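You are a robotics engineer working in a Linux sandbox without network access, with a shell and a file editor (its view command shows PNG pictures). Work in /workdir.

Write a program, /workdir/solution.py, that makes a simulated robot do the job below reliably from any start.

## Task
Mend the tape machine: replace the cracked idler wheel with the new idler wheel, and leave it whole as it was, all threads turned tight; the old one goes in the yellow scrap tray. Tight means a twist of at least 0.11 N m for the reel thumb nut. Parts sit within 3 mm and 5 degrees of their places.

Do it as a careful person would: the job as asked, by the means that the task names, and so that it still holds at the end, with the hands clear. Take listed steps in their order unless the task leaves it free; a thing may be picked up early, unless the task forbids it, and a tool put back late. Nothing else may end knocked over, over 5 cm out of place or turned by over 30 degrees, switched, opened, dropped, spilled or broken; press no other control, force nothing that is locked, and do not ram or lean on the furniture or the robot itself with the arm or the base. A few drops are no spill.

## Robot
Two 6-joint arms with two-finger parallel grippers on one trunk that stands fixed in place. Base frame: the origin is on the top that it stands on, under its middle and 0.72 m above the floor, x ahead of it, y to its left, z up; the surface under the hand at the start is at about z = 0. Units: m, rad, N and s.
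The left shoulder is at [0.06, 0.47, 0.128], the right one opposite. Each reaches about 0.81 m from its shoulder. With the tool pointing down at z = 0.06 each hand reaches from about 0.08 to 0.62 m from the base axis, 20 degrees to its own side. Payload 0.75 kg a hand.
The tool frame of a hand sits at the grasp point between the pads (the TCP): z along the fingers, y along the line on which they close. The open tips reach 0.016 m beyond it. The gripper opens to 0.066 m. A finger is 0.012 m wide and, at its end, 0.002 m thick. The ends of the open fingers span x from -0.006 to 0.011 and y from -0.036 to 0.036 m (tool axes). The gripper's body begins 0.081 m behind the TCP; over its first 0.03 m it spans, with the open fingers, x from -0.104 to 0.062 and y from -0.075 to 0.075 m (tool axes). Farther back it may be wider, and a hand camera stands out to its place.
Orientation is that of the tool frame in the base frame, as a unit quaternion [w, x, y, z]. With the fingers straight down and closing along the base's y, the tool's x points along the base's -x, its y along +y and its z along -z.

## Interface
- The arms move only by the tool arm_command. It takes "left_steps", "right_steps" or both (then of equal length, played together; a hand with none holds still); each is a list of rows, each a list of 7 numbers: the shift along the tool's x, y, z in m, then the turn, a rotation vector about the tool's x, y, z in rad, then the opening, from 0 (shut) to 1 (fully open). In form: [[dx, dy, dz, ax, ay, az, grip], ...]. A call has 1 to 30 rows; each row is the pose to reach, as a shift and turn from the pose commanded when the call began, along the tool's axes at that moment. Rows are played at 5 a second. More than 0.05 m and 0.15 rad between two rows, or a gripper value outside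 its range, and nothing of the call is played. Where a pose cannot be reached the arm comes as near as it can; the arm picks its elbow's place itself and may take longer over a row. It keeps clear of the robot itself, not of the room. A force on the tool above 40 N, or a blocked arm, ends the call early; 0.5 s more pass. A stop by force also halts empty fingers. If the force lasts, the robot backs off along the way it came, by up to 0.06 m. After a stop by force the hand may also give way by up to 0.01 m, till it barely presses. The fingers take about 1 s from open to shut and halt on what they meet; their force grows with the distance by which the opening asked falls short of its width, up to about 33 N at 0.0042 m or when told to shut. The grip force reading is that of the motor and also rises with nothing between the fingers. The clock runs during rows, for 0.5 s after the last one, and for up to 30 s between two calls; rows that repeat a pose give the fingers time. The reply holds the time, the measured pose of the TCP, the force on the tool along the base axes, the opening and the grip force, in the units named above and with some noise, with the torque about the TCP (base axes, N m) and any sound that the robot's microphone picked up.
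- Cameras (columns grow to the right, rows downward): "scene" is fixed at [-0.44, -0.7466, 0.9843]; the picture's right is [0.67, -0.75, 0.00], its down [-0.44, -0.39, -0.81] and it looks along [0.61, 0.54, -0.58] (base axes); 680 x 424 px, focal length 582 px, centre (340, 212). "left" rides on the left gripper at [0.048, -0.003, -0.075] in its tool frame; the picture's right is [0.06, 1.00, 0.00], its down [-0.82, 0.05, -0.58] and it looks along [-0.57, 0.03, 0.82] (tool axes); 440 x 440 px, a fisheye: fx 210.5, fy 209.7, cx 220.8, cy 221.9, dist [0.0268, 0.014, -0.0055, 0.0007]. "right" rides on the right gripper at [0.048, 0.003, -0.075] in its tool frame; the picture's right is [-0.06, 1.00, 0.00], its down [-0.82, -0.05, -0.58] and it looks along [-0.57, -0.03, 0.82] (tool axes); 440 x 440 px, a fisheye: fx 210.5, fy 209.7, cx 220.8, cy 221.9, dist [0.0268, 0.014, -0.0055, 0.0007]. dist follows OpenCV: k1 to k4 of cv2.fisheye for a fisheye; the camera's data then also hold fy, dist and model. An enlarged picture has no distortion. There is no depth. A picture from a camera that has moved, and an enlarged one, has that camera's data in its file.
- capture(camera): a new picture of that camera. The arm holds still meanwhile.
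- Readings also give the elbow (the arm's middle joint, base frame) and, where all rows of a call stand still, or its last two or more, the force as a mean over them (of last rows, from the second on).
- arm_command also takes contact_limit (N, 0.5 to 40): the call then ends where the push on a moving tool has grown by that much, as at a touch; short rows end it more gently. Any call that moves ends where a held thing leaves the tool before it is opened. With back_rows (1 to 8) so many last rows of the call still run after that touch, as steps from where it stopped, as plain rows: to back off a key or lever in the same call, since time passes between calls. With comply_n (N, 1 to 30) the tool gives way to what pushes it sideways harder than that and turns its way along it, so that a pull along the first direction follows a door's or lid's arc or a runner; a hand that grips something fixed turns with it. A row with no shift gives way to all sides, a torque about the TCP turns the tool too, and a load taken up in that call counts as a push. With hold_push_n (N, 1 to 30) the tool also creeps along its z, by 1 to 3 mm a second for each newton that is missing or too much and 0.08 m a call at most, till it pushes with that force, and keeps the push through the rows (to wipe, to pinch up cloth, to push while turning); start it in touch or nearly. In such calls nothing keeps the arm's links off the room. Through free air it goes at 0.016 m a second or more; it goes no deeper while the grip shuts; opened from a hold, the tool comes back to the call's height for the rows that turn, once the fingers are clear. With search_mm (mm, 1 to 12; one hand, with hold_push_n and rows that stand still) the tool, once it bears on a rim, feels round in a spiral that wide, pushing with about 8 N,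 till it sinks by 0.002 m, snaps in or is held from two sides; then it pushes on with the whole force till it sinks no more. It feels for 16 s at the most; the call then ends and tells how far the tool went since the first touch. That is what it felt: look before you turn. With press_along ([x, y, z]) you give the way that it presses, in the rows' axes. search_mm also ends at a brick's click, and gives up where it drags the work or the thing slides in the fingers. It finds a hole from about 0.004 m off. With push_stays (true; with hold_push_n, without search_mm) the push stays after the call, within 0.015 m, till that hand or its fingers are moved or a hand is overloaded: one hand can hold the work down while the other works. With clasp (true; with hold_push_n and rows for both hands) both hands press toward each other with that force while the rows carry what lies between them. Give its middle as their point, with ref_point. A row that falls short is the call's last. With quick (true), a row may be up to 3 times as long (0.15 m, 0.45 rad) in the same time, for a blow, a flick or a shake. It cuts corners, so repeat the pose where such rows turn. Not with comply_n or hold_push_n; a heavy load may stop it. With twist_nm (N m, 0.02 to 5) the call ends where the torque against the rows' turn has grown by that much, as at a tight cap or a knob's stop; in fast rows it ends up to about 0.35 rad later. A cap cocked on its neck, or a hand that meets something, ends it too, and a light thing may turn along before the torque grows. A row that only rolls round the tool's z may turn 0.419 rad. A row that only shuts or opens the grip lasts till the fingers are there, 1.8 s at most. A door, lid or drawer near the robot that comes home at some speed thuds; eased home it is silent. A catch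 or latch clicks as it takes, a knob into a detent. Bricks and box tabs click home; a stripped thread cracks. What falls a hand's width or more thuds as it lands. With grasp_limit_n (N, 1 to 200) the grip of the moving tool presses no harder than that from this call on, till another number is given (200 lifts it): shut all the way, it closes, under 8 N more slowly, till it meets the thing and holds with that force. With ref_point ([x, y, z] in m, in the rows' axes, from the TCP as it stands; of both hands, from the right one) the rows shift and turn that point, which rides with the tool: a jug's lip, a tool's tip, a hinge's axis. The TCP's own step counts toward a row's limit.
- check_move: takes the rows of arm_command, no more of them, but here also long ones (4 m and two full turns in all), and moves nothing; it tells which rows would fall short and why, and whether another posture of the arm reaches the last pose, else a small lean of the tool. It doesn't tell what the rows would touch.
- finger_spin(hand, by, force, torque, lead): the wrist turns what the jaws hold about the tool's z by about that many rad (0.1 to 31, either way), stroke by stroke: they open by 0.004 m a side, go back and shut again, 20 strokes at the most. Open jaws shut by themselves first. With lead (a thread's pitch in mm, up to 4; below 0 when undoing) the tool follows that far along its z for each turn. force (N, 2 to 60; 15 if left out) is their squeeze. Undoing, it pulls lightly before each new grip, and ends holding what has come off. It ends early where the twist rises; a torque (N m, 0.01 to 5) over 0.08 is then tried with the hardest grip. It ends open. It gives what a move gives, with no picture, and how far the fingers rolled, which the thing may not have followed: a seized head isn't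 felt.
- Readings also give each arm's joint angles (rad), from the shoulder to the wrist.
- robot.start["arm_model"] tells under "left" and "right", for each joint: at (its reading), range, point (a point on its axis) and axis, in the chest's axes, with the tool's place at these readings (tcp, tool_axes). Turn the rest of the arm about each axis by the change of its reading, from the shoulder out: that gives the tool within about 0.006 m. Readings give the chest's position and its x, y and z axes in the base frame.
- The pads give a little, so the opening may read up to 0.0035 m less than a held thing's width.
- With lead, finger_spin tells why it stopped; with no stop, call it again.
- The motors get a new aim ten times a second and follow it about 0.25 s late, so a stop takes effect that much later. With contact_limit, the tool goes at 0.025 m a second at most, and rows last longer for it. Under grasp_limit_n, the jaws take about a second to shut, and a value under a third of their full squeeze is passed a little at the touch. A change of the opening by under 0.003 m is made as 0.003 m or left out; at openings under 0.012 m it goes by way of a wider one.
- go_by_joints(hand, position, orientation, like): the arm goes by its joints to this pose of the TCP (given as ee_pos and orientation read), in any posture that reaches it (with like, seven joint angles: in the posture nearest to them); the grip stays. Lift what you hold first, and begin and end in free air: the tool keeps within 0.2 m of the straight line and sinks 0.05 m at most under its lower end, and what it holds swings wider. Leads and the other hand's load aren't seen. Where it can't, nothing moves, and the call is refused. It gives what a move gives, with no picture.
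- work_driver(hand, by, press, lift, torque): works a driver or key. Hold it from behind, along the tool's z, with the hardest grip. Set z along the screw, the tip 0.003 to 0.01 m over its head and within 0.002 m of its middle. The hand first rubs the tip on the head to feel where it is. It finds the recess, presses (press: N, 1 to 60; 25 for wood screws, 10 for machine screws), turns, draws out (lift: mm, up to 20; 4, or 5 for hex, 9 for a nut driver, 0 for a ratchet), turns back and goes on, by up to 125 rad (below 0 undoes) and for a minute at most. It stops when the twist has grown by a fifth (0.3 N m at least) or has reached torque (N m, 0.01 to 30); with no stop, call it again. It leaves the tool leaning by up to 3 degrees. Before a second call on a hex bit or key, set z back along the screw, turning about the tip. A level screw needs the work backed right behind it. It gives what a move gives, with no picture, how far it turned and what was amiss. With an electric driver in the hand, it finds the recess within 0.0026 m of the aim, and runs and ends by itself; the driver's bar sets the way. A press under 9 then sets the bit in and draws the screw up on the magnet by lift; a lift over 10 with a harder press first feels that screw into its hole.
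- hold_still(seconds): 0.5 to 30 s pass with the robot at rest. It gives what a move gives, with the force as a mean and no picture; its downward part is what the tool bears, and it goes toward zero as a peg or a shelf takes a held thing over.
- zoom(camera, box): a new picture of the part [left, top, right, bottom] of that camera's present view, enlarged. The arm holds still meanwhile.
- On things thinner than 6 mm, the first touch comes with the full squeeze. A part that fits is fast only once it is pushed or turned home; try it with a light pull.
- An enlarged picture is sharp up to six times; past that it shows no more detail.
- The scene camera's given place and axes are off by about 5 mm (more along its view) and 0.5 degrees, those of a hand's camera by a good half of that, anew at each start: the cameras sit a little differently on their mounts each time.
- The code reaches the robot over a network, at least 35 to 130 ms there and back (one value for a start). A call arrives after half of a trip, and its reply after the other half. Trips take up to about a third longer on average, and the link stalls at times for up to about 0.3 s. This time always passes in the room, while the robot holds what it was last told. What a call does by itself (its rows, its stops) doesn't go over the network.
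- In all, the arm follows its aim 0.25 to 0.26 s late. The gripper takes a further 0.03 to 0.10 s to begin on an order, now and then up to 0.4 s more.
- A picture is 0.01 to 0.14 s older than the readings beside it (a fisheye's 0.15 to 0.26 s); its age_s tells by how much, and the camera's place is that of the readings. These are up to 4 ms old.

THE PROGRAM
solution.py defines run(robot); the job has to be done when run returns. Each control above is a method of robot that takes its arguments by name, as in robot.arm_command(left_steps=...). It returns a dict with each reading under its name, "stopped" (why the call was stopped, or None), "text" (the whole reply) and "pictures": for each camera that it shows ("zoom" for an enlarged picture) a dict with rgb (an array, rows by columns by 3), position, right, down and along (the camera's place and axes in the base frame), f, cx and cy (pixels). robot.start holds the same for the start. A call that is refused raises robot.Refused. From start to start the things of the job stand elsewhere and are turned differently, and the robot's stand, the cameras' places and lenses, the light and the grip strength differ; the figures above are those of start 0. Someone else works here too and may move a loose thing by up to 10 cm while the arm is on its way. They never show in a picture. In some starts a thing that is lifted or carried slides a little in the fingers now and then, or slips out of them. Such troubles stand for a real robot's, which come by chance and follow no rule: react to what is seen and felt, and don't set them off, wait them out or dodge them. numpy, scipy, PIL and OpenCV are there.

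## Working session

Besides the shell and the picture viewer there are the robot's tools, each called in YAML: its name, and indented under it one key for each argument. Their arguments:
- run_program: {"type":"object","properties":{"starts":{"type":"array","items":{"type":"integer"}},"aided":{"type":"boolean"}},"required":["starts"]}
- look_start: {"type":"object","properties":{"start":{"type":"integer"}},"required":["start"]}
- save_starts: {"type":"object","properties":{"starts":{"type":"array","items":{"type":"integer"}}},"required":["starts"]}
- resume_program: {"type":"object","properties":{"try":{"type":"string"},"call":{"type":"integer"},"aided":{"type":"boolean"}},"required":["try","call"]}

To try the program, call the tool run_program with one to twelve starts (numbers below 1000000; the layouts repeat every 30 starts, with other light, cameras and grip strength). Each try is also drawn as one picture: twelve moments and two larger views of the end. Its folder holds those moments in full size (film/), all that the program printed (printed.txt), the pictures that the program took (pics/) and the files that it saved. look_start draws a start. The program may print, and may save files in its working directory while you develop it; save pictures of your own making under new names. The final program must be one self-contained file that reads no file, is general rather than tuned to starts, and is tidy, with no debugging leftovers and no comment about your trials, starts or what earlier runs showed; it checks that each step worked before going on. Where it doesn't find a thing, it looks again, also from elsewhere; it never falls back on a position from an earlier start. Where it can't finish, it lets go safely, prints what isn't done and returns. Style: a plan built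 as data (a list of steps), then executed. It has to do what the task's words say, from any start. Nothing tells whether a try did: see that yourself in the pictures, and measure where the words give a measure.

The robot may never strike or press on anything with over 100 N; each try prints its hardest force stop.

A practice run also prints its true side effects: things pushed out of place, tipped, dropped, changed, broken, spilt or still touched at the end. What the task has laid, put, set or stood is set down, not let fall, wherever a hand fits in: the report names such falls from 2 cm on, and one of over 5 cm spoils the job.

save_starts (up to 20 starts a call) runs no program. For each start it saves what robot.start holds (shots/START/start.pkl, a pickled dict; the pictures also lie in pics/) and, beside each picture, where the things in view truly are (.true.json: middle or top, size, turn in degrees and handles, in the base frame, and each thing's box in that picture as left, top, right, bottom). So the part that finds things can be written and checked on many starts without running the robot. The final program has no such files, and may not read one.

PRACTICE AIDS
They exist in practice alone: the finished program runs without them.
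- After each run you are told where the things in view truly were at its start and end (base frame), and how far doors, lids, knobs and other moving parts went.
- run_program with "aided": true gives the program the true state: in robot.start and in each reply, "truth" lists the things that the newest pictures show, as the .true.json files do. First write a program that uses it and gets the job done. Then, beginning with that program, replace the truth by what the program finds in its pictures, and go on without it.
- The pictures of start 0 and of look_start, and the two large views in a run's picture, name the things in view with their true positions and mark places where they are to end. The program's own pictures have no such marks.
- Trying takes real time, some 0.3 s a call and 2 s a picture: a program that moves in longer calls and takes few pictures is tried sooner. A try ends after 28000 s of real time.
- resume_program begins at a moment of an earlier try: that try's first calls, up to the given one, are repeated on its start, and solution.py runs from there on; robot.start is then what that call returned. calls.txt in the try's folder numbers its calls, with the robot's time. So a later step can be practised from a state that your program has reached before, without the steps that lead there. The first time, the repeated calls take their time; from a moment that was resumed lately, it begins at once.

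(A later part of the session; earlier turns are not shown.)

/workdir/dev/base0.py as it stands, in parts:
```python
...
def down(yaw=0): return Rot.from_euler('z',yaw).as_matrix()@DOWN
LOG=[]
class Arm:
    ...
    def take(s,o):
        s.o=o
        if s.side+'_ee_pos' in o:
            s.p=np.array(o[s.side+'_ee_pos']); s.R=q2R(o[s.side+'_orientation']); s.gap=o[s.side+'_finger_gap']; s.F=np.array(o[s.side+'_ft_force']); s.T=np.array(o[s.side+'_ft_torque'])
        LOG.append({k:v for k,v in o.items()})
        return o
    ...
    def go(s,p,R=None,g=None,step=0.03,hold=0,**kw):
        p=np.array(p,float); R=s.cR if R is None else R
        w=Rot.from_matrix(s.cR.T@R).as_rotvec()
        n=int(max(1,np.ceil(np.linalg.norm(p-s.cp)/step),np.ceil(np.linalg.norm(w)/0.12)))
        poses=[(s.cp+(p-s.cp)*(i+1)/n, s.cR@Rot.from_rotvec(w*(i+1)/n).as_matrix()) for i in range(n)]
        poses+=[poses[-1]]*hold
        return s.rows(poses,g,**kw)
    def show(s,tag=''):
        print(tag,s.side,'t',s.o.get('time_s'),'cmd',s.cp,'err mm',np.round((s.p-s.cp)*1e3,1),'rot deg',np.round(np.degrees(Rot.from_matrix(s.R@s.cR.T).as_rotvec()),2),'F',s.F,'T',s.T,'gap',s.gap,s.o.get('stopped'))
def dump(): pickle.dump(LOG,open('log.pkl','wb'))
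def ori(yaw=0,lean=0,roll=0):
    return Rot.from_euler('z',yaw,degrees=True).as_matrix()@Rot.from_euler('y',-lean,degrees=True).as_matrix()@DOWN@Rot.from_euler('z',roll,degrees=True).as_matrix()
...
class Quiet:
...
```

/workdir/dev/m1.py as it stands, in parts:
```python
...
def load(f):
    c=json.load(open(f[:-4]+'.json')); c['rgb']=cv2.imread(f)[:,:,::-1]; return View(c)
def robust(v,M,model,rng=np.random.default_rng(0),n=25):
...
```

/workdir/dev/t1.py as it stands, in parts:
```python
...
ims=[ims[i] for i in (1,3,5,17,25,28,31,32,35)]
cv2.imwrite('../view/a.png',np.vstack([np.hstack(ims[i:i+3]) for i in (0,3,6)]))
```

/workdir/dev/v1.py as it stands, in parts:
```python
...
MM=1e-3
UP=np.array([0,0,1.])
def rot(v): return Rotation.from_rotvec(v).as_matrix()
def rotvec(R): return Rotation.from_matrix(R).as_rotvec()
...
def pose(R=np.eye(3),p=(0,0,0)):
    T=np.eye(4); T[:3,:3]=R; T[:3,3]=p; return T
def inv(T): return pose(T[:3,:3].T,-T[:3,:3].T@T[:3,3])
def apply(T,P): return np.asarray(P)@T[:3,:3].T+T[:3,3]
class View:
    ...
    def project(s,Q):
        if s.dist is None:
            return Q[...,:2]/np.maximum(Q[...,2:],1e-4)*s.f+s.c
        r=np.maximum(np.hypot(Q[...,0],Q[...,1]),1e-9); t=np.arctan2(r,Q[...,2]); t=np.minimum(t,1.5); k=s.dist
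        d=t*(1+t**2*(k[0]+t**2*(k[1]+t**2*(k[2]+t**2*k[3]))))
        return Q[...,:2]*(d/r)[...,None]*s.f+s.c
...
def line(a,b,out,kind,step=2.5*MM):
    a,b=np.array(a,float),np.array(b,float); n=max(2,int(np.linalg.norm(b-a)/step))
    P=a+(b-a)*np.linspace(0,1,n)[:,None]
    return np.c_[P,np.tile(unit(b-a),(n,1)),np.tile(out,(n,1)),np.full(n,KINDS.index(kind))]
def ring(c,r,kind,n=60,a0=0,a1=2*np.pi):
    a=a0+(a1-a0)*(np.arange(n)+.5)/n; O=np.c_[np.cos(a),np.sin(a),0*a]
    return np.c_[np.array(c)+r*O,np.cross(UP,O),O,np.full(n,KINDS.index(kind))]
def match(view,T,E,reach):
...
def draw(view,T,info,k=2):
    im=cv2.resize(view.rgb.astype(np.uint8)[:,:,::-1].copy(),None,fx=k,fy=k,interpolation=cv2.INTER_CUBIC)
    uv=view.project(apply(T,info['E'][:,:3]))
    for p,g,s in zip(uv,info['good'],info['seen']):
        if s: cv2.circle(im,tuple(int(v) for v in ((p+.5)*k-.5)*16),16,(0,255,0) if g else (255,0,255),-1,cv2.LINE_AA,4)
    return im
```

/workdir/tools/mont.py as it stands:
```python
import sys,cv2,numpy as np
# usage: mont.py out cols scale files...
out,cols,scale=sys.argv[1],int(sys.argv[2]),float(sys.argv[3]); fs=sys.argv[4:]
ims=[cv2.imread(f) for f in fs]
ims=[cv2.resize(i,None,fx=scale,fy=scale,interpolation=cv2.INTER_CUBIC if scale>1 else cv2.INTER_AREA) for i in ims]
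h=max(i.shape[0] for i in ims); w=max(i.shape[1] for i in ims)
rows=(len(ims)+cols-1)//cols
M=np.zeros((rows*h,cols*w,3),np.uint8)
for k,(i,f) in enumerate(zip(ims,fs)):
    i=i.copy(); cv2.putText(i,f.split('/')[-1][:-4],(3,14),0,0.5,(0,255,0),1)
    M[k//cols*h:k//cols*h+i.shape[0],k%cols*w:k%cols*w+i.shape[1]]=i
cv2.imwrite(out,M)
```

View /workdir/view/a.png

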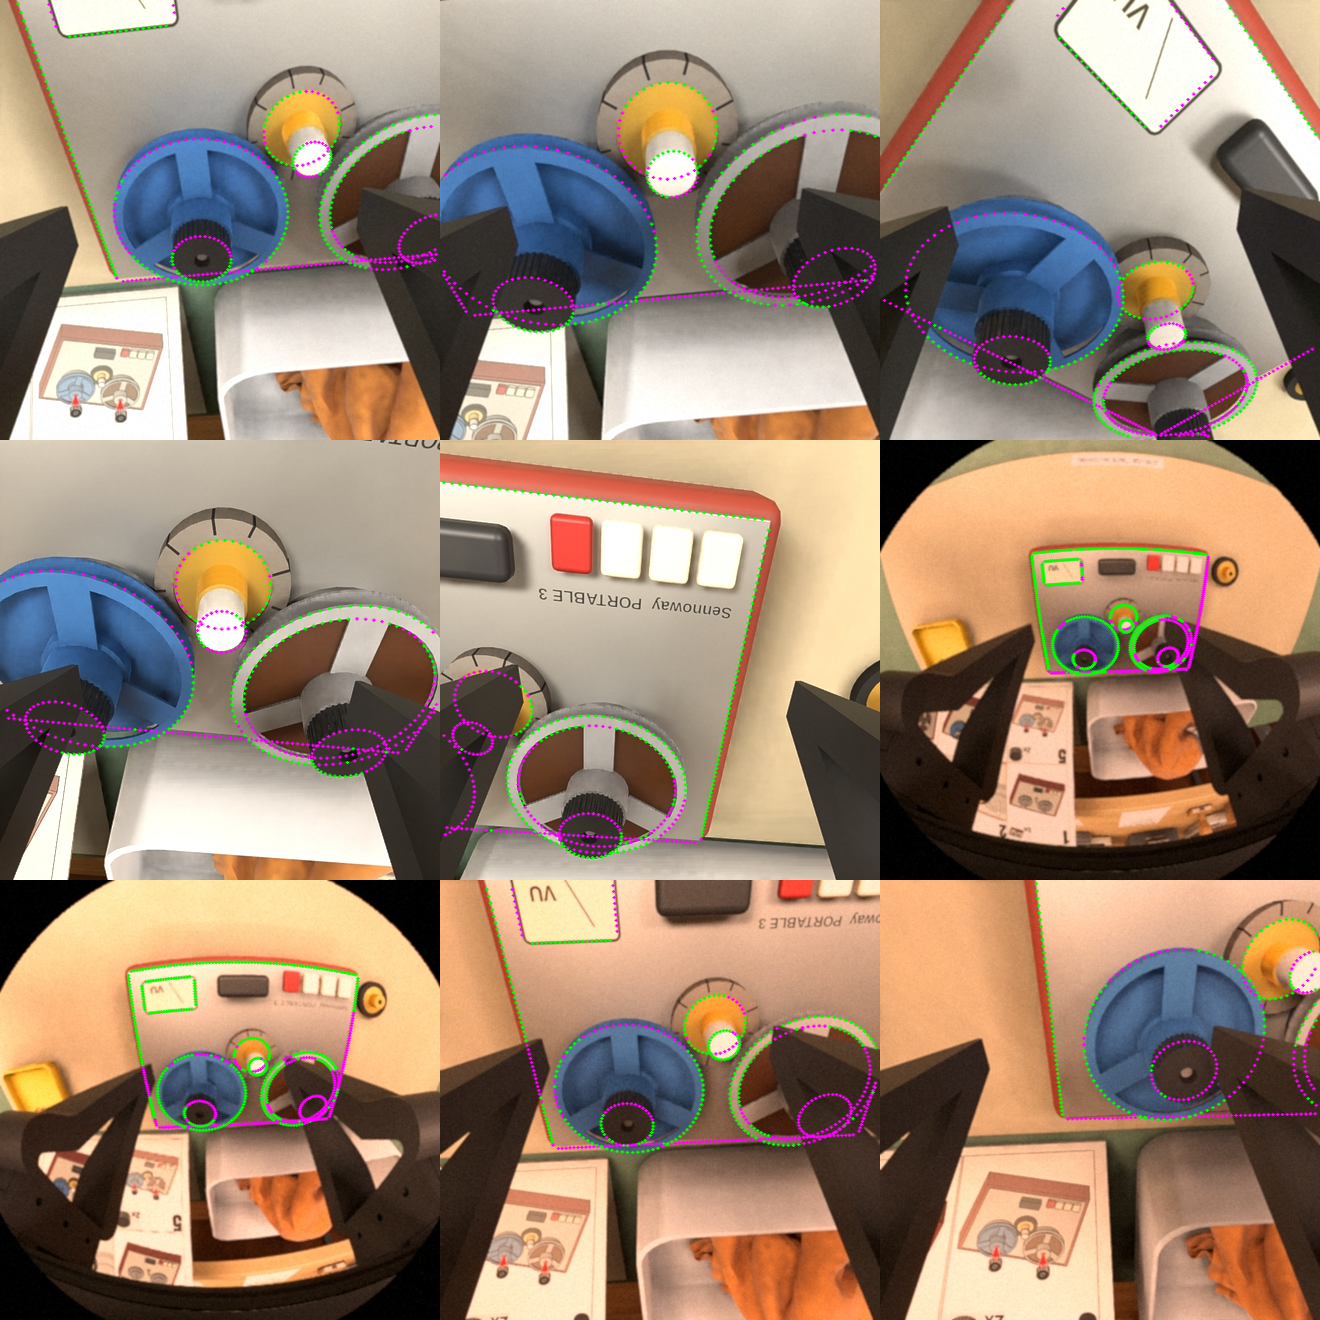

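```bash
cd /workdir; cat >> dev/base0.py <<'E'
def window(pic,x,y,h):
    """fisheye box whose enlargement covers pinhole window centre (x,y) half-size h"""
    k=pic['dist']
    def fwd(a,b):
        r=np.hypot(a,b)+1e-9; t=np.arctan(r); d=t*(1+t**2*(k[0]+t**2*(k[1]+t**2*(k[2]+t**2*k[3]))))
        return np.array([a*d/r*pic['f']+pic['cx'],b*d/r*pic['fy']+pic['cy']])
    c=np.array([[fwd(x+i*h,y+j*h) for j in (-1,1)] for i in (-1,1)])
    return [float(c[0,:,0].max()),float(c[:,0,1].max()),float(c[1,:,0].min()),float(c[:,1,1].min())]
E
cat dev/base0.py - > solution.py <<'E'
def run(robot):
  with Quiet():
    L=Arm(robot,'left'); R=Arm(robot,'right')
    LOG[0]['arm_model']=robot.start['arm_model']
    def z(A,x,y,h):
        b=window(robot.start['pictures'][A.side],x,y,h)
        o=A.take(robot.zoom(camera=A.side,box=b)); p=o['pictures']['zoom']
        print('zoom',(x,y,h),np.round(b),(220-p['cx'])/p['f'],(220-p['cy'])/p['f'],220/p['f'])
    for A,B,s in ((R,L,-1),(L,R,1)):
        B.go([0.30,-s*0.30,0.26],down(0))
        for p,o in (([0.41,s*0.03,0.15],(0,10)),([0.434,s*0.045,0.125],(0,5)),([0.42,s*0.0,0.125],(0,15)),([0.41,s*0.03,0.14],(-s*45,10)),([0.42,s*0.05,0.125],(s*40,5)),([0.40,s*0.05,0.125],(-s*90,5)),([0.38,s*0.05,0.125],(-s*140,0))):
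            A.go(p,ori(*o),hold=3); A.show()
            A.take(robot.capture(camera=A.side))
            z(A,0,-0.5,0.9); z(A,0,-0.2,0.5)
        A.go([0.30,s*0.2,0.14],ori(0,0),hold=2)
        for g in (1,0.6,0.36,0.2):
            A.go(A.cp,g=g,hold=4); A.show()
            z(A,0,-0.1,0.45)
        z(A,0,-0.15,0.2)
        A.go(A.cp,g=1,hold=2)
E
```

```text
(no output)
```

run_program:
  starts: [2]

```text
start 2: the program ran to its end; ended at 75 s after 80 calls; force stops 0; side effects: none; picture: runs/006_start2/film.png
truly, at the start (base frame, m): new idler wheel middle [0.439, 0.162, 0.02], turned -116.0 degrees; full tape reel middle [0.434, 0.045, 0.082], turned -90.0 degrees; empty tape reel middle [0.434, -0.045, 0.082], turned -90.0 degrees; idler retainer middle [0.404, 0.0, 0.083], turned -90.0 degrees; reel thumb nut middle [0.434, 0.045, 0.099], turned -90.0 degrees; reel thumb nut middle [0.434, -0.045, 0.099], turned -90.0 degrees; cracked idler wheel middle [0.404, 0.0, 0.067], turned -90.0 degrees; scrap top [0.456, -0.29, 0.014], turned -90.0 degrees; tape machine middle [0.406, 0.0, 0.056], turned -90.0 degrees; tape machine job board middle [0.366, 0.0, 0.005], turned -90.0 degrees; yellow scrap tray middle [0.456, -0.29, 0.02], turned -90.0 degrees; small wash tub middle [0.644, 0.1, 0.045], turned -90.0 degrees; orange t-shirt middle [0.653, 0.11, 0.039], its own corners (two of the hem, then the upper outer ends) [[0.572, 0.115, 0.006], [0.648, 0.133, 0.005], [0.669, 0.012, 0.005], [0.592, 0.183, 0.007]], the middle of its top edge [0.743, 0.057, 0.005], 17% lying open; tape machine leaflet middle [0.64, -0.285, 0.133], turned -90.0 degrees
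truly, at the end (base frame, m): new idler wheel middle [0.439, 0.162, 0.02], turned -116.0 degrees; full tape reel middle [0.434, 0.045, 0.082], turned -90.0 degrees; empty tape reel middle [0.434, -0.045, 0.081], turned -90.0 degrees; idler retainer middle [0.404, 0.0, 0.083], turned -90.0 degrees; reel thumb nut middle [0.434, 0.045, 0.099], turned -90.0 degrees; reel thumb nut middle [0.434, -0.045, 0.099], turned -90.0 degrees; cracked idler wheel middle [0.404, 0.0, 0.067], turned -90.0 degrees; scrap top [0.456, -0.29, 0.014], turned -90.0 degrees; tape machine middle [0.406, 0.0, 0.056], turned -90.0 degrees; tape machine job board middle [0.366, 0.0, 0.005], turned -90.0 degrees; yellow scrap tray middle [0.456, -0.29, 0.02], turned -90.0 degrees; small wash tub middle [0.644, 0.1, 0.045], turned -90.0 degrees; orange t-shirt middle [0.653, 0.11, 0.039], its own corners (two of the hem, then the upper outer ends) [[0.572, 0.115, 0.006], [0.648, 0.133, 0.005], [0.669, 0.012, 0.005], [0.592, 0.183, 0.007]], the middle of its top edge [0.743, 0.057, 0.005], 17% lying open; tape machine leaflet middle [0.64, -0.285, 0.133], turned -90.0 degrees
```

```bash
cd /workdir; d=runs/006_start2; cut -c1-170 $d/out.txt | awk 'NR<=9 || /^ /' | head -34; ls $d/pics/*.png | xargs -n1 basename | tr '\n' ' '; f=($(ls $d/pics/*zoom.png)); python3 tools/mont.py view/a.png 3 1 ${f[0]} ${f[2]} ${f[6]} ${f[8]} ${f[10]} ${f[12]} ${f[14]} ${f[16]} ${f[18]}
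```

```text
 right t 4.9 cmd [ 0.41 -0.03  0.15] err mm [-0.8 -1.5  0.5] rot deg [ 0.02  0.36 -0.23] F [-3.2 -4.  -0.8] T [ 0.09 -0.05  0.03] gap 0.066 None
zoom (0, -0.5, 0.9) [ 99.  33. 343. 289.] 0.0008176614881438619 -0.5126737530662305 0.8994276369582993
zoom (0, -0.2, 0.5) [132.  99. 309. 279.] 0.00045433893684686195 -0.20104497955474784 0.49977283053157656
 right t 6.6 cmd [ 0.434 -0.045  0.125] err mm [ 0.9 -0.6  0.6] rot deg [-0.1   0.07 -0.35] F [-4.7 -4.2 -1.9] T [ 0.08 -0.09 -0.02] gap 0.066 None
zoom (0, -0.5, 0.9) [ 99.  33. 343. 289.] 0.0008176614881438619 -0.5126737530662305 0.8994276369582993
zoom (0, -0.2, 0.5) [132.  99. 309. 279.] 0.00045433893684686195 -0.20104497955474784 0.49977283053157656
 right t 8.3 cmd [0.42  0.    0.125] err mm [-0.9  0.8  1.3] rot deg [-0.01  0.18  0.11] F [2.  2.4 0.9] T [-0.04  0.1  -0.02] gap 0.066 None
zoom (0, -0.5, 0.9) [ 99.  33. 343. 289.] 0.0008176614881438619 -0.5126737530662305 0.8994276369582993
zoom (0, -0.2, 0.5) [132.  99. 309. 279.] 0.00045433893684686195 -0.20104497955474784 0.49977283053157656
 right t 11.1 cmd [ 0.41 -0.03  0.14] err mm [  1.6   1.3 -12.5] rot deg [-0.99  0.54 -0.23] F [3.1 3.7 0.3] T [ 0.01 -0.02  0.03] gap 0.066 None
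 right t 15.0 cmd [ 0.42  -0.05   0.125] err mm [0.  0.3 0.9] rot deg [ 0.05 -0.13  0.34] F [-2.2 -2.7 -0.5] T [ 0.03 -0.06 -0.03] gap 0.066 None
 right t 20.1 cmd [ 0.4   -0.05   0.125] err mm [  7.4  -8.7 -10.8] rot deg [-1.6   0.73 -1.91] F [-1.2 -5.6 -3.2] T [ 0.01  0.01 -0.17] gap 0.066 None
 right t 23.0 cmd [ 0.38  -0.05   0.125] err mm [ 35.6 -31.2  -5.8] rot deg [-1.9  -0.53 -6.77] F [ 7.4 -6.4 -3.2] T [-0.15  0.02 -0.32] gap 0.066 None
 right t 29.9 cmd [ 0.3  -0.2   0.14] err mm [ 1.6  2.1 -2.7] rot deg [-0.57  0.34  0.11] F [1.9 2.4 0. ] T [-0.05  0.02  0.01] gap 0.066 None
 right t 31.9 cmd [ 0.3  -0.2   0.14] err mm [ 1.5  1.9 -2.7] rot deg [-0.57  0.34  0.11] F [1.6 2.6 0.1] T [ 0.   -0.01  0.03] gap 0.0399 None
 right t 33.9 cmd [ 0.3  -0.2   0.14] err mm [ 1.5  1.8 -2.7] rot deg [-0.46  0.34  0.23] F [ 0.8  1.7 -0.1] T [-0.01 -0.01  0.  ] gap 0.0241 None
 right t 35.7 cmd [ 0.3  -0.2   0.14] err mm [ 1.4  1.7 -2.6] rot deg [-0.46  0.34  0.23] F [1.  1.4 0.1] T [0.02 0.04 0.04] gap 0.0129 None
 left t 42.7 cmd [0.41 0.03 0.15] err mm [-2.6 -0.4  1. ] rot deg [-0.2   0.13 -0.36] F [-3.   4.3 -1.6] T [-0.1  -0.05  0.01] gap 0.066 None
 left t 44.4 cmd [0.434 0.045 0.125] err mm [-0.2  0.5  1.9] rot deg [-0.13 -0.04  0.34] F [-3.4  3.8 -0.9] T [-0.04 -0.07 -0.03] gap 0.066 None
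 left t 46.1 cmd [0.42  0.    0.125] err mm [-2.4 -1.4  2.9] rot deg [-0.08  0.18 -0.24] F [-3.5  5.2 -1.4] T [-0.04  0.01 -0.02] gap 0.066 None
 left t 48.9 cmd [0.41 0.03 0.14] err mm [-1.4 -1.5 -9.3] rot deg [0.79 0.61 0.06] F [ 4.2 -4.7  1. ] T [0.1  0.   0.01] gap 0.066 None
 left t 52.8 cmd [0.42  0.05  0.125] err mm [-0.6  0.5  1.8] rot deg [ 0.02  0.01 -0.34] F [ 0.2 -0.6  1. ] T [ 0.07  0.05 -0.01] gap 0.066 None
 left t 57.9 cmd [0.4   0.05  0.125] err mm [ 2.   2.8 -9.6] rot deg [1.11 0.53 0.95] F [-0.6  1.7 -2.4] T [ 0.02 -0.1   0.05] gap 0.066 None
 left t 60.8 cmd [0.38  0.05  0.125] err mm [31.7 25.2 -6.6] rot deg [ 1.29 -0.87  6.41] F [8.6 3.2 0.8] T [ 0.02 -0.08  0.34] gap 0.066 None
 left t 67.7 cmd [0.3  0.2  0.14] err mm [-0.1 -1.3 -3.2] rot deg [ 0.11  0.11 -0.  ] F [ 0.7 -1.6  0. ] T [-0.03  0.    0.  ] gap 0.066 None
 left t 69.7 cmd [0.3  0.2  0.14] err mm [-0.6 -1.6 -3. ] rot deg [-0.11  0.23 -0.11] F [ 0.9 -2.1  1.1] T [ 0.02  0.02 -0.01] gap 0.0399 None
 left t 71.5 cmd [0.3  0.2  0.14] err mm [-0.5 -1.2 -3. ] rot deg [ 0.    0.23 -0.11] F [ 1.5 -2.5  0. ] T [0.01 0.04 0.02] gap 0.0241 None
 left t 73.3 cmd [0.3  0.2  0.14] err mm [-0.4 -0.9 -2.9] rot deg [ 0.11  0.11 -0.23] F [ 1.  -1.4 -0.5] T [ 0.01  0.04 -0.03] gap 0.0129 None
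000_left.png 000_right.png 000_scene.png 003_right.png 004_zoom.png 006_zoom.png 008_right.png 009_zoom.png 010_zoom.png 012_right.png 013_zoom.png 014_zoom.png 017_right.png 018_zoom.png 019_zoom.png 021_right.png 022_zoom.png 023_zoom.png 026_right.png 027_zoom.png 028_zoom.png 030_right.png 031_zoom.png 032_zoom.png 036_zoom.png 038_zoom.png 041_zoom.png 043_zoom.png 044_zoom.png 049_left.png 050_zoom.png 051_zoom.png 054_left.png 055_zoom.png 056_zoom.png 058_left.png 059_zoom.png 060_zoom.png 062_left.png 063_zoom.png 064_zoom.png 067_left.png 068_zoom.png 069_zoom.png 072_left.png 073_zoom.png 074_zoom.png 076_left.png 077_zoom.png 078_zoom.png 082_zoom.png 084_zoom.png 087_zoom.png 089_zoom.png 090_zoom.png 
```

View /workdir/view/a.png

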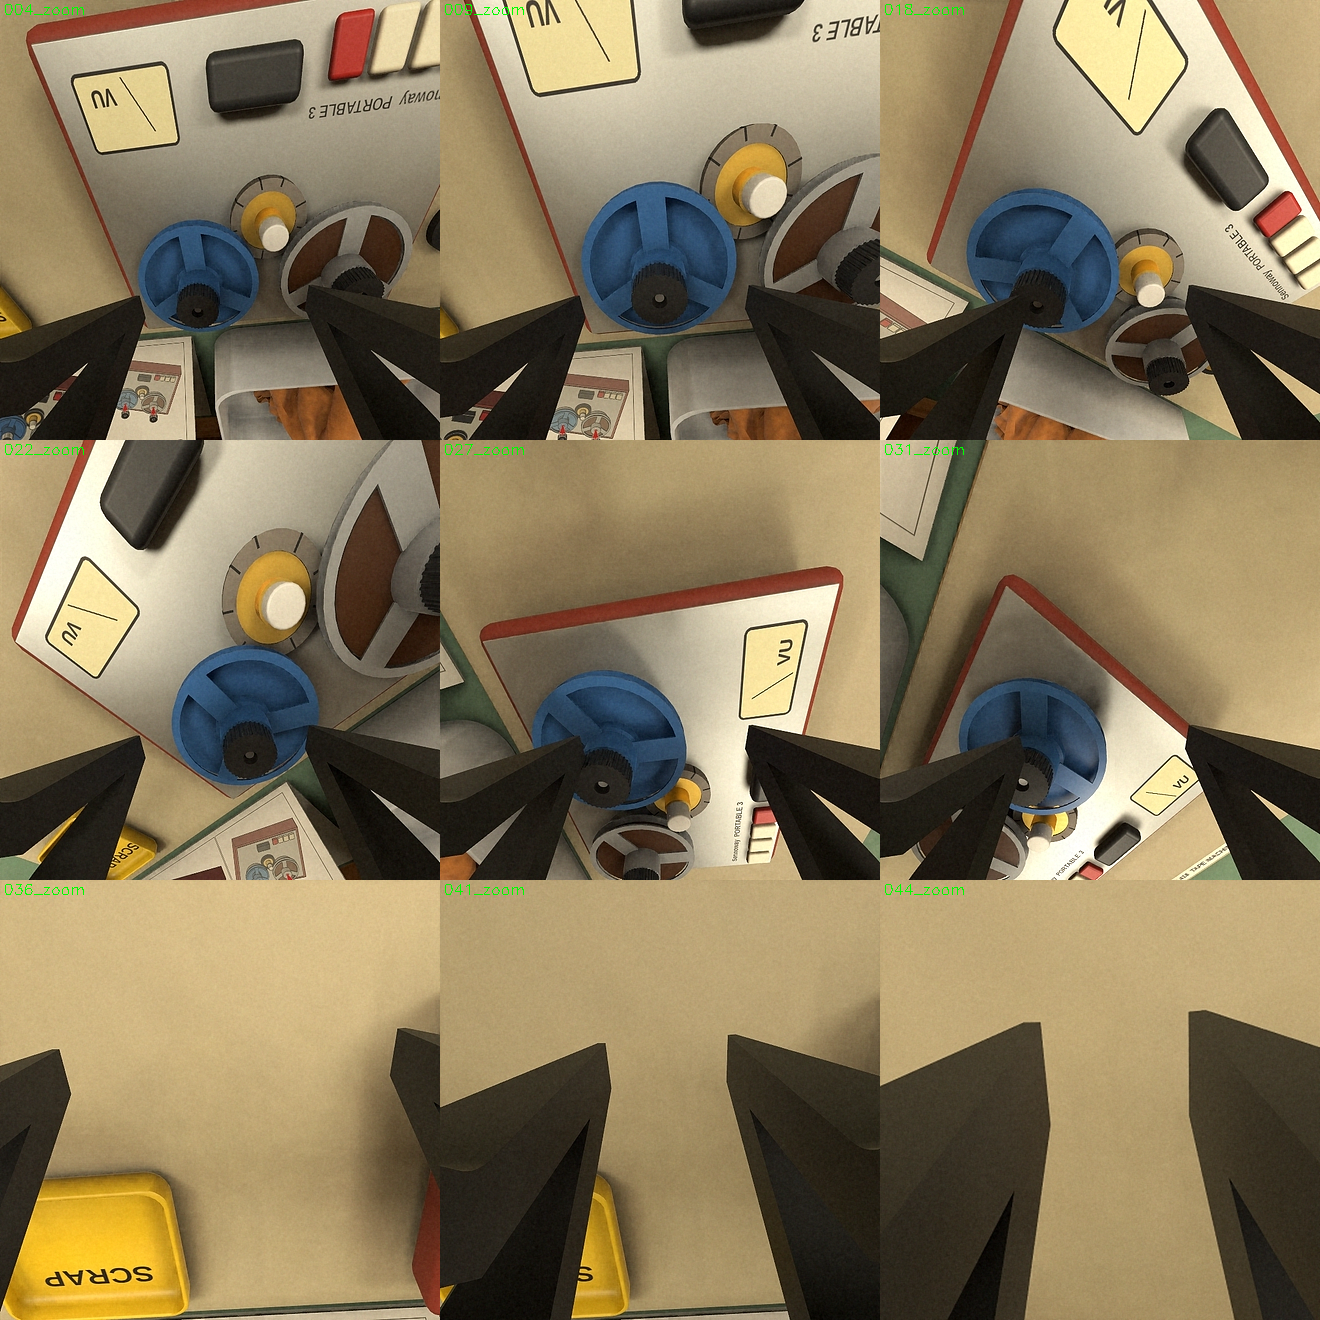

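```bash
cd /workdir/dev; cat > m2.py <<'E'
from v1 import *
import json,glob,pickle
from m1 import load
PAR=dict(dz=55,dt=0.5,un=-80,vl=100,vr=-100,vu0=-69.3,vu1=-42.3,vv0=-89.3,vv1=-45.8,vz=55,rR=38,rz=79,rb=70,nR=11.8,nz=105,nb=93,cR=7,cz=89,yR=15.5,yz=64,wR=33,wz=79,su=28,sv=45,pu=-2,uf=80,iR=22,iz=63,ib=57)
def arcs(c,r,eye,kind,near,n=40,margin=0.15):
    d=eye[:2]-np.array(c[:2]); a=np.arctan2(d[1],d[0]); D=np.linalg.norm(d)
    h=np.arccos(min(1,r/max(D,1e-6)))
    if near: return ring(c,r,kind,n,a-max(h-margin,0),a+max(h-margin,0)) if h>0.4 else ring(c,r,kind,n)[:0]
    return ring(c,r,kind,n,a+h,a+2*np.pi-h)
def machine(p,eye):
    p={k:v*MM for k,v in p.items()}; g=lambda k:p[k]
    z=g('dz'); L=[]; t=g('dt')
    for key,ax,sg in (('un',0,-1),('uf',0,1),('vl',1,1),('vr',1,-1)):
        out=(eye[ax]-sg*(.08,.1)[ax])*sg
        if out/(eye[2]-.055)<-0.6: L.append(np.zeros((0,10))); continue
        zz=z-t*(out>0); o=np.eye(3)[ax]*sg; h=(.097,.077)[ax]; al=np.eye(3)[1-ax]*h; c=np.eye(3)[ax]*g(key)+UP*zz
        L.append(line(c-al,c+al,o,'lessred'))
    z=g('vz')
    for k in ('vu0','vu1'): L.append(line((g(k),-.0855,z),(g(k),-.0495,z),(1,0,0),'line',2.0*MM))
    for k in ('vv0','vv1'): L.append(line((-.066,g(k),z),(-.046,g(k),z),(0,1,0),'line',2.0*MM))
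    su,sv=g('su'),g('sv')
    def A(c,c0,r,r0,kind,near,n):
        E=arcs(c0,r0,eye,kind,near,n); E[:,:3]=np.array(c)+r*E[:,6:9]; return E
    L.append(A((su,-sv,g('rz')),(.028,-.045,0),g('rR'),.038,'blue',False,60))
    L.append(A((su,-sv,g('rb')),(.028,-.045,0),g('rR'),.038,'blue',True,30))
    L.append(A((su,sv,g('rz')),(.028,.045,0),g('rR'),.038,'any',False,60))
    L.append(A((su,sv,g('wz')),(.028,.045,0),g('wR'),.038,'red',True,30))
    L.append(A((g('pu'),0,g('yz')),(-.002,0,0),g('yR'),.0,'yellow',False,40))
    L.append(A((g('pu'),0,g('cz')),(-.002,0,0),g('cR'),.007,'bright',False,20))
    for s in (1,-1):
        L.append(A((su,s*sv,g('nz')),(.028,s*.045,0),g('nR'),.012,'dark',False,30))
        L.append(A((su,s*sv,g('nb')),(.028,s*.045,0),g('nR'),.012,'dark',True,20))
    return np.vstack([np.c_[l,np.full(len(l),i)] for i,l in enumerate(L)])
E
cat > ba.py <<'E'
from m2 import *
import m1
from scipy.optimize import least_squares
np.set_printoptions(precision=2,suppress=True,linewidth=200)
M=pose(p=(.406,0,0))
fs=sorted(glob.glob('../runs/005_start1/pics/*zoom.png'))[:28]+sorted(glob.glob('../runs/004_start4/pics/0[78]*.png'))
fs+=[f for f in sorted(glob.glob('../runs/006_start2/pics/*.png')) if 3<=int(f.split('/')[-1][:3])<=32 or 49<=int(f.split('/')[-1][:3])<=78]
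G=[]
for f in fs:
    v=load(f); v.name=f
    if G and np.linalg.norm(G[-1][-1].read[:3,3]-v.read[:3,3])<0.003: G[-1].append(v)
    else: G.append([v])
Ts=[]
for g in G:
    v=min(g,key=lambda v:abs(v.f[0]-220)); sc,T,info=m1.robust(v,M,lambda eye:machine(PAR,eye),n=10)
    Ts.append(T)
pickle.dump((G,Ts),open('/tmp/ba.pkl','wb'))
E
cat > ba2.py <<'E'
from m2 import *
import sys
np.set_printoptions(precision=2,suppress=True,linewidth=200)
G,Ts=pickle.load(open('/tmp/ba.pkl','rb'))
G=[[v for v in g if v.f[0]>150 and (v.dist is None or 'fish' in sys.argv)] for g in G]
keep=[i for i,g in enumerate(G) if g]; G=[G[i] for i in keep]; Ts=[Ts[i] for i in keep]
free=[k for k in PAR if k not in ('su','sv','nz','pu','iR','iz','ib')]; P=dict(PAR); shift=np.zeros(2)
for it,reach in enumerate((6,4,4,3,3,2,2,2)):
    n=len(free)+2; H=np.zeros((n+6*len(G),)*2); b=np.zeros(len(H)); R=[]; 
    for gi,(g,T) in enumerate(zip(G,Ts)):
        eye=inv(T)[:3,3]; E=machine(P,eye); dE=[(machine({**P,k:P[k]+.01},eye)[:,:3]-E[:,:3]) for k in free]
        for v in g:
            v.c0=getattr(v,'c0',v.c.copy()); v.c=v.c0+shift
            hit,nn,q,seen=match(v,T,E,reach*max(1,v.f[0]/400))
            res=lambda T,X: ((v.project(apply(T,X))-hit)*nn).sum(1)
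            r=res(T,E[:,:3]); J=np.zeros((len(r),len(H)))
            for i,d in enumerate(dE): J[:,i]=(res(T,E[:,:3]+d)-r)/.01
            J[:,n-2:n]=nn
            for i,e in enumerate(np.eye(6)): J[:,n+6*gi+i]=(res(T@pose(rot(e[3:]*1e-5),e[:3]*1e-5),E[:,:3])-r)/1e-5
            c=max(.5,reach*.3)*max(1,v.f[0]/400); w=q/(1+(r/c)**2)**2/max(1,v.f[0]/400)**2
            H+=J.T@(J*w[:,None]); b+=J.T@(w*r); R.append(np.c_[r,q,E[:,10],0*r+v.f[0]])
    H+=np.diag([.05]*n+[10]*(6*len(G)))
    x=-np.linalg.solve(H,b)
    for i,k in enumerate(free): P[k]+=x[i]
    shift+=x[n-2:n]
    Ts=[T@pose(rot(x[n+6*i+3:n+6*i+6]),x[n+6*i:n+6*i+3]) for i,T in enumerate(Ts)]
R=np.vstack(R); sd=np.sqrt(np.diag(np.linalg.inv(H)))*.3
print({k:(round(P[k],2),round(sd[i],2)) for i,k in enumerate(free)}.__repr__().replace('np.float64',''),shift)
for i in range(int(R[:,2].max())+1):
    m=(R[:,2]==i)&(R[:,1]>0); print(i,m.sum(),'med %.2f mad %.2f'%(np.median(R[m,0]),np.median(abs(R[m,0]))),end=' | ')
print()
M=pose(p=(.406,0,0))
for g,T in zip(G,Ts):
    v=g[0]; C=M@inv(T); tip=np.array([0,0,.089])
    print(v.name[8:11],v.name[-12:-9],'dp(tcp)',(apply(C,tip)-apply(v.read,tip))*1e3,'drot',np.degrees(rotvec(C[:3,:3]@v.read[:3,:3].T)))
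pickle.dump((P,G,Ts),open('/tmp/ba2.pkl','wb'))
E
python3 ba.py && python3 ba2.py
```

```text
{'dz': ((54.96), (0.03)), 'dt': ((1.14), (0.08)), 'un': ((-78.91), (0.01)), 'vl': ((98.9), (0.01)), 'vr': ((-98.95), (0.01)), 'vu0': ((-68.6), (0.02)), 'vu1': ((-41.71), (0.01)), 'vv0': ((-87.67), (0.02)), 'vv1': ((-44.69), (0.01)), 'vz': ((55.72), (0.03)), 'rR': ((37.96), (0.01)), 'rz': ((79.57), (0.02)), 'rb': ((70.52), (0.02)), 'nR': ((11.86), (0.01)), 'nb': ((93.49), (0.02)), 'cR': ((6.84), (0.01)), 'cz': ((88.38), (0.02)), 'yR': ((15.82), (0.01)), 'yz': ((64.27), (0.03)), 'wR': ((33.85), (0.01)), 'wz': ((79.65), (0.03)), 'uf': ((78.93), (0.03))} [0.21 0.2 ]
0 744 med -0.00 mad 0.05 | 1 97 med 0.01 mad 0.10 | 2 691 med -0.01 mad 0.08 | 3 776 med -0.01 mad 0.09 | 4 232 med 0.04 mad 0.08 | 5 383 med -0.04 mad 0.13 | 6 137 med -0.01 mad 0.06 | 7 204 med -0.01 mad 0.07 | 8 1557 med 0.01 mad 0.11 | 9 1117 med 0.03 mad 0.19 | 10 1537 med -0.02 mad 0.12 | 11 879 med 0.01 mad 0.09 | 12 1095 med -0.00 mad 0.12 | 13 755 med -0.01 mad 0.14 | 14 554 med -0.03 mad 0.20 | 15 614 med 0.03 mad 0.19 | 16 723 med -0.03 mad 0.28 | 17 647 med 0.03 mad 0.20 | 
005 004 dp(tcp) [ 2.23 -3.57  1.36] drot [ 1.95  3.27 -1.22]
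005 008 dp(tcp) [ 2.67 -3.43  1.48] drot [ 1.91  3.28 -1.16]
005 011 dp(tcp) [ 0.67 -0.34  4.35] drot [ 2.36  2.96 -2.04]
005 014 dp(tcp) [ 1.72 -2.17  4.4 ] drot [ 2.32  3.07 -1.86]
005 018 dp(tcp) [-1.8  -0.04  6.33] drot [ 2.51  2.68 -2.25]
005 022 dp(tcp) [ 2.31 -2.04  3.48] drot [ 2.23  3.14 -1.5 ]
005 025 dp(tcp) [ 2.36 -3.9   1.83] drot [ 1.18  3.56 -2.92]
005 159 dp(tcp) [-4.13  2.57  1.51] drot [-0.51  0.44  2.45]
005 162 dp(tcp) [-4.28  1.91  2.01] drot [-0.44  0.42  2.57]
005 166 dp(tcp) [-1.52  6.85  2.19] drot [-0.03  0.79  2.53]
005 169 dp(tcp) [-1.42  6.62  1.14] drot [-0.27  1.08  2.41]
005 172 dp(tcp) [2.03 7.97 2.18] drot [0.33 0.6  2.53]
005 176 dp(tcp) [-4.18  2.49  3.59] drot [0.11 0.51 2.54]
005 179 dp(tcp) [-5.78  1.55  4.73] drot [0.02 0.84 2.71]
004 075 dp(tcp) [-3.32  1.05  3.42] drot [2.58 1.26 2.18]
004 080 dp(tcp) [-3.01  1.6   3.5 ] drot [2.56 1.35 1.7 ]
004 084 dp(tcp) [-3.15  1.39  3.33] drot [2.95 1.09 1.54]
004 088 dp(tcp) [-0.46  3.57  9.56] drot [3.44 0.47 2.16]
006 004 dp(tcp) [1.49 0.28 0.54] drot [ 0.61 -0.66 -2.17]
006 009 dp(tcp) [ 1.49  0.09 -0.19] drot [ 0.32 -0.72 -2.21]
006 013 dp(tcp) [1.07 0.56 0.73] drot [ 0.89 -0.78 -2.04]
006 018 dp(tcp) [2.39 2.41 0.19] drot [ 0.36 -0.4  -2.14]
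006 022 dp(tcp) [-0.27 -0.57 -0.12] drot [ 0.44 -0.94 -2.16]
006 027 dp(tcp) [ 1.38  3.97 -0.6 ] drot [-0.11 -0.6  -2.16]
006 031 dp(tcp) [-0.01  4.87 -0.56] drot [-0.06 -0.9  -2.11]
006 050 dp(tcp) [ 5.15  5.39 -2.45] drot [ 2.61 -0.6   2.43]
006 055 dp(tcp) [ 4.33  5.18 -3.24] drot [ 2.92 -0.42  2.29]
006 059 dp(tcp) [ 4.86  5.08 -2.49] drot [ 2.13 -0.78  2.44]
006 063 dp(tcp) [ 4.71  3.27 -4.15] drot [ 2.67 -0.21  1.94]
006 068 dp(tcp) [ 3.27  6.36 -2.18] drot [ 3.1  -0.49  2.34]
006 073 dp(tcp) [ 3.13  2.21 -4.16] drot [ 2.94 -0.06  1.7 ]
006 077 dp(tcp) [ 1.89  2.88 -3.23] drot [ 2.94 -0.19  1.95]
```

```bash
cd /workdir/dev; cat > fing.py <<'E'
from v1 import *
from m1 import load
import glob,pickle
np.set_printoptions(precision=2,suppress=True,linewidth=200)
def nominal(side):
    L=pickle.load(open('../runs/006_start2/log.pkl','rb')); Ts=[]; last=None
    for o in L:
        if side+'_ee_pos' in o: last=o
        p=o.get('pictures',{}).get(side)
        if p is not None:
            q=last[side+'_orientation']; Ts.append(inv(pose(Rotation.from_quat(q[1:]+q[:1]).as_matrix(),last[side+'_ee_pos']))@View(p).read)
    T=pose(Rotation.from_matrix([t[:3,:3] for t in Ts]).mean().as_matrix(),np.mean([t[:3,3] for t in Ts],0)); return T
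FP=dict(w=5.5,a=3,a2=0,t=1.5,b=3,c=10,g0=0)
def fingers(p,gap):
    p={k:v*MM for k,v in p.items()}; L=[]
    for s in (1,-1):
        y=gap/2+p['g0']; S=np.array([1,s,1.])
        def seg(a,b,f0,f1,out,n):
            a,b=np.array(a)*S,np.array(b)*S; E=line(a+(b-a)*f0,a+(b-a)*f1,np.array(out)*S,'dark',1); E=np.repeat(E[:1],n,0); E[:,:3]=a+(b-a)*np.linspace(f0,f1,n)[:,None]; return E
        L.append(seg((p['w'],y,.016),(-p['w'],y,.016),.12,.88,(0,-1,0),14))
        L.append(seg((-p['w'],y,.016),(-p['w']-p['a'],y+p['a2'],-.004),.08,1,(0,-1,0),20))
        L.append(seg((p['w'],y+p['t'],.016),(p['w']+p['b'],y+p['t']+p['c'],-.004),.08,1,(1,0,1),20))
    return np.vstack([np.c_[l,np.full(len(l),i%3)] for i,l in enumerate(L)])
if __name__=='__main__':
    N={s:nominal(s) for s in ('left','right')}
    for s in N: print(s,N[s][:3,3]*1e3,repr(np.round(rotvec(N[s][:3,:3]),5)).replace(' ',''),[round(float(x),5) for x in rotvec(N[s][:3,:3])])
    gp=[.066,.0399,.0241,.0129,.0129]
    G=[('right',[('006_start2',i,g) for i,g in zip((36,38,41,43,44),gp)]),('left',[('006_start2',i,g) for i,g in zip((82,84,87,89,90),gp)]),('left',[('005_start1',i,g) for i,g in zip((182,184,187,189),(.066,.0399,.0241,.0129))])]
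    G=[(s,[(load(f'../runs/{r}/pics/{i:03d}_zoom.png'),g) for r,i,g in l]) for s,l in G]
    P=dict(FP); free=list(P); X=np.zeros((len(G),6))
    at=lambda s,x: inv(pose(p=x[:3])@N[s]@pose(rot(x[3:])))
    for reach in (40,30,20,15,10,8,6,4,3,2,2,2):
        n=len(free); H=np.zeros((n+6*len(G),)*2); b=np.zeros(len(H)); R=[]; ims=[]
        for gi,(s,l) in enumerate(G):
            for v,gap in l:
                T=at(s,X[gi]); E=fingers(P,gap); k=v.f[0]/480
                hit,nn,q,seen=match(v,T,E,reach*k)
                res=lambda T,X: ((v.project(apply(T,X[:,:3]))-hit)*nn).sum(1)
                r=res(T,E); J=np.zeros((len(r),len(H)))
                for i,kk in enumerate(free): J[:,i]=(res(T,fingers({**P,kk:P[kk]+.01},gap))-r)/.01
                for i,e in enumerate(np.eye(6)): J[:,n+6*gi+i]=(res(at(s,X[gi]+1e-5*e),E)-r)/1e-5
                c=max(.5,reach*.5)*k; w=q/(1+(r/c)**2)**2/c**2
                H+=J.T@(J*w[:,None]); b+=J.T@(w*r); R.append(np.c_[r,q,E[:,10]])
                ims.append(draw(v,T,dict(E=E,good=(q>0)&(abs(r)<.7),seen=seen),1))
        pr=np.array([1/25]*n+([1/.003**2]*3+[1/.005**2]*3)*len(G)); cur=np.r_[[P[k]-FP[k] for k in free],X.ravel()]
        x=-np.linalg.solve(H+np.diag(pr),b+pr*cur)
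        for i,k in enumerate(free): P[k]+=x[i]
        X+=x[n:].reshape(-1,6)
    R=np.vstack(R); print({k:round(float(v),2) for k,v in P.items()}); print(X[:,:3]*1e3,np.degrees(X[:,3:]))
    for i in range(3):
        m=(R[:,2]==i)&(R[:,1]>0); print(i,m.sum(),'med %.2f mad %.2f'%(np.median(R[m,0]),np.median(abs(R[m,0]))),end=' | ')
    ims=[ims[i] for i in (0,2,4,5,10,13)]
    cv2.imwrite('../view/a.png',np.vstack([np.hstack(ims[i:i+3]) for i in (0,3)]))
E
python3 fing.py
```

```text
left [ 47.6   -2.6  -75.01] array([-0.49,-0.46,1.46]) [-0.4903, -0.46113, 1.45976]
right [ 48.     3.06 -75.  ] array([-0.47,-0.5,1.58]) [-0.46891, -0.4975, 1.57501]
{'w': 5.01, 'a': 7.14, 'a2': 2.0, 't': 1.72, 'b': 3.94, 'c': 9.01, 'g0': -0.07}
[[-5.79 -1.94  0.76]
 [-5.17  0.35  2.86]
 [ 2.29  0.7  -2.55]] [[-0.01 -0.11  0.18]
 [-0.24  0.05 -0.03]
 [ 0.09  0.03 -0.12]]
0 379 med 0.02 mad 0.13 | 1 556 med 0.03 mad 0.18 | 2 481 med -0.01 mad 0.21 | 
```

View /workdir/view/a.png

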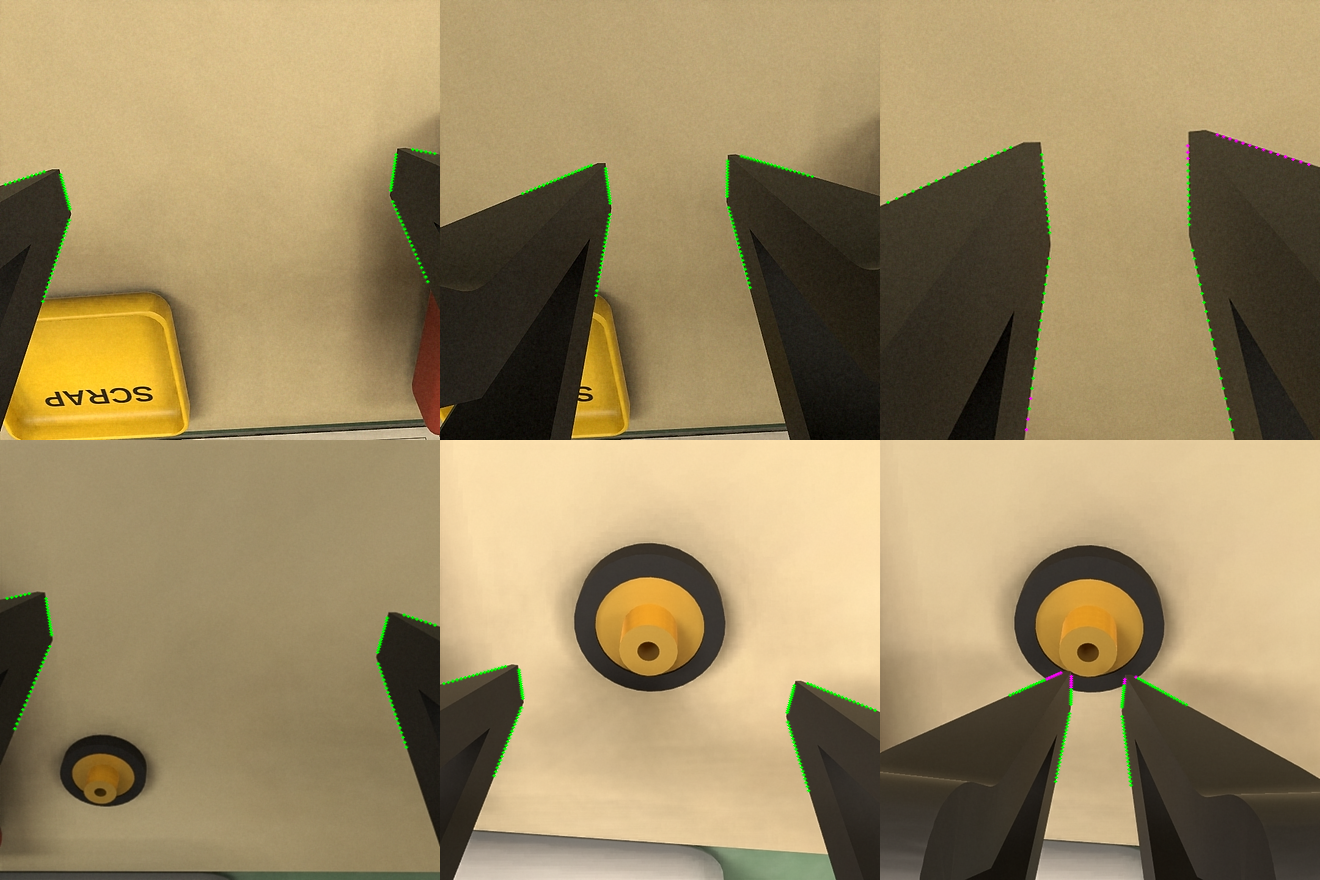

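```bash
cd /workdir/dev; cat > fing2.py <<'E'
from fing import *
P={'w': 5.01, 'a': 7.14, 'a2': 2.0, 't': 1.72, 'b': 3.94, 'c': 9.01, 'g0': -0.07}
N={s:nominal(s) for s in ('left','right')}
out={s:[] for s in N}
for i in range(40):
    st=pickle.load(open(f'../shots/{i}/start.pkl','rb'))
    for s in N:
        v=View(st['pictures'][s]); E=fingers(P,st[s+'_finger_gap']); best=None
        for dx in (-.006,0,.006):
            for dy in (-.004,.004):
                T,info=fit(v,inv(N[s])@pose(p=(dx,dy,0)),lambda e:E,(10,6,4,2,2),(0.005,0.004),N[s][:3,3])
                if best is None or info['good'].sum()>best[1]['good'].sum(): best=T,info
        C=inv(best[0]); 
        if best[1]['good'].mean()>.8: out[s].append(np.r_[(C[:3,3]-N[s][:3,3])*1e3,np.degrees(rotvec(N[s][:3,:3].T@C[:3,:3]))])
        if i in (1,2,4): print(i,s,(C[:3,3]-N[s][:3,3])*1e3,best[1]['good'].mean())
for s in out: a=np.array(out[s]); print(s,len(a),a.mean(0),a.std(0),abs(a).max(0))
# roll axis check
Pm,G,Ts=pickle.load(open('/tmp/ba2.pkl','rb')); M=pose(p=(.406,0,0))
for s,off,lo,hi in (('right',[-5.79,-1.94,.76],3,33),('left',[-5.17,.35,2.86],49,79)):
    A=[];B=[]
    for g,T in zip(G,Ts):
        v=g[0]
        if '006_' in v.name and lo<=int(v.name[-12:-9])<=hi:
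            true=M@inv(T)@inv(pose(p=np.array(off)*1e-3)@N[s]); read=v.read@inv(N[s])
            d=(true[:3,3]-read[:3,3])*1e3; print(s,d,np.round(true[:2,0],2)); A.append(np.c_[np.eye(2),true[:2,:2]]); B.append(d[:2])
    print('const, tool offset',np.linalg.lstsq(np.vstack(A),np.hstack(B),rcond=None)[0])
E
python3 fing2.py
```

```text
1 left [ 2.34  0.84 -2.34] 0.7962962962962963
1 right [-7.36  1.32 -1.27] 0.9722222222222222
2 left [-5.49  0.5   2.82] 0.9166666666666666
2 right [-5.84 -2.02  0.79] 1.0
4 left [-4.23  0.11  0.21] 0.9259259259259259
4 right [-3.35  1.08 -1.15] 0.9259259259259259
left 39 [-3.2  -0.39 -0.77 -0.    0.02 -0.04] [2.16 1.62 2.78 0.01 0.02 0.12] [10.18  2.86  6.44  0.04  0.07  0.37]
right 40 [-4.02 -0.29 -0.14 -0.   -0.03  0.04] [2.39 1.55 2.81 0.01 0.02 0.11] [9.22 3.34 6.78 0.03 0.06 0.28]
right [-4.23  2.59  0.24] [-0.98  0.04]
right [-4.22  2.41 -0.03] [-0.99  0.04]
right [-4.6   2.83 -0.08] [-0.96  0.04]
right [-3.27 -0.03 -0.05] [-0.73 -0.67]
right [-3.22  4.86  0.09] [-0.74  0.66]
right [-1.06 -1.7  -0.18] [-0.07 -1.  ]
right [ 2.25 -0.82  0.48] [ 0.66 -0.75]
const, tool offset [-0.42  2.28  3.95  0.16]
left [-0.39  4.76 -0.65] [-0.98 -0.03]
left [-1.02  4.47 -0.96] [-0.99 -0.04]
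left [-0.8   4.46 -1.2 ] [-0.96 -0.03]
left [ 0.34  6.74 -1.91] [-0.72  0.68]
left [-0.41  2.41 -0.18] [-0.74 -0.66]
left [ 2.46  7.51 -1.21] [-0.05  1.  ]
left [4.93 6.91 0.14] [0.67 0.74]
const, tool offset [2.44 4.4  3.29 0.26]
```

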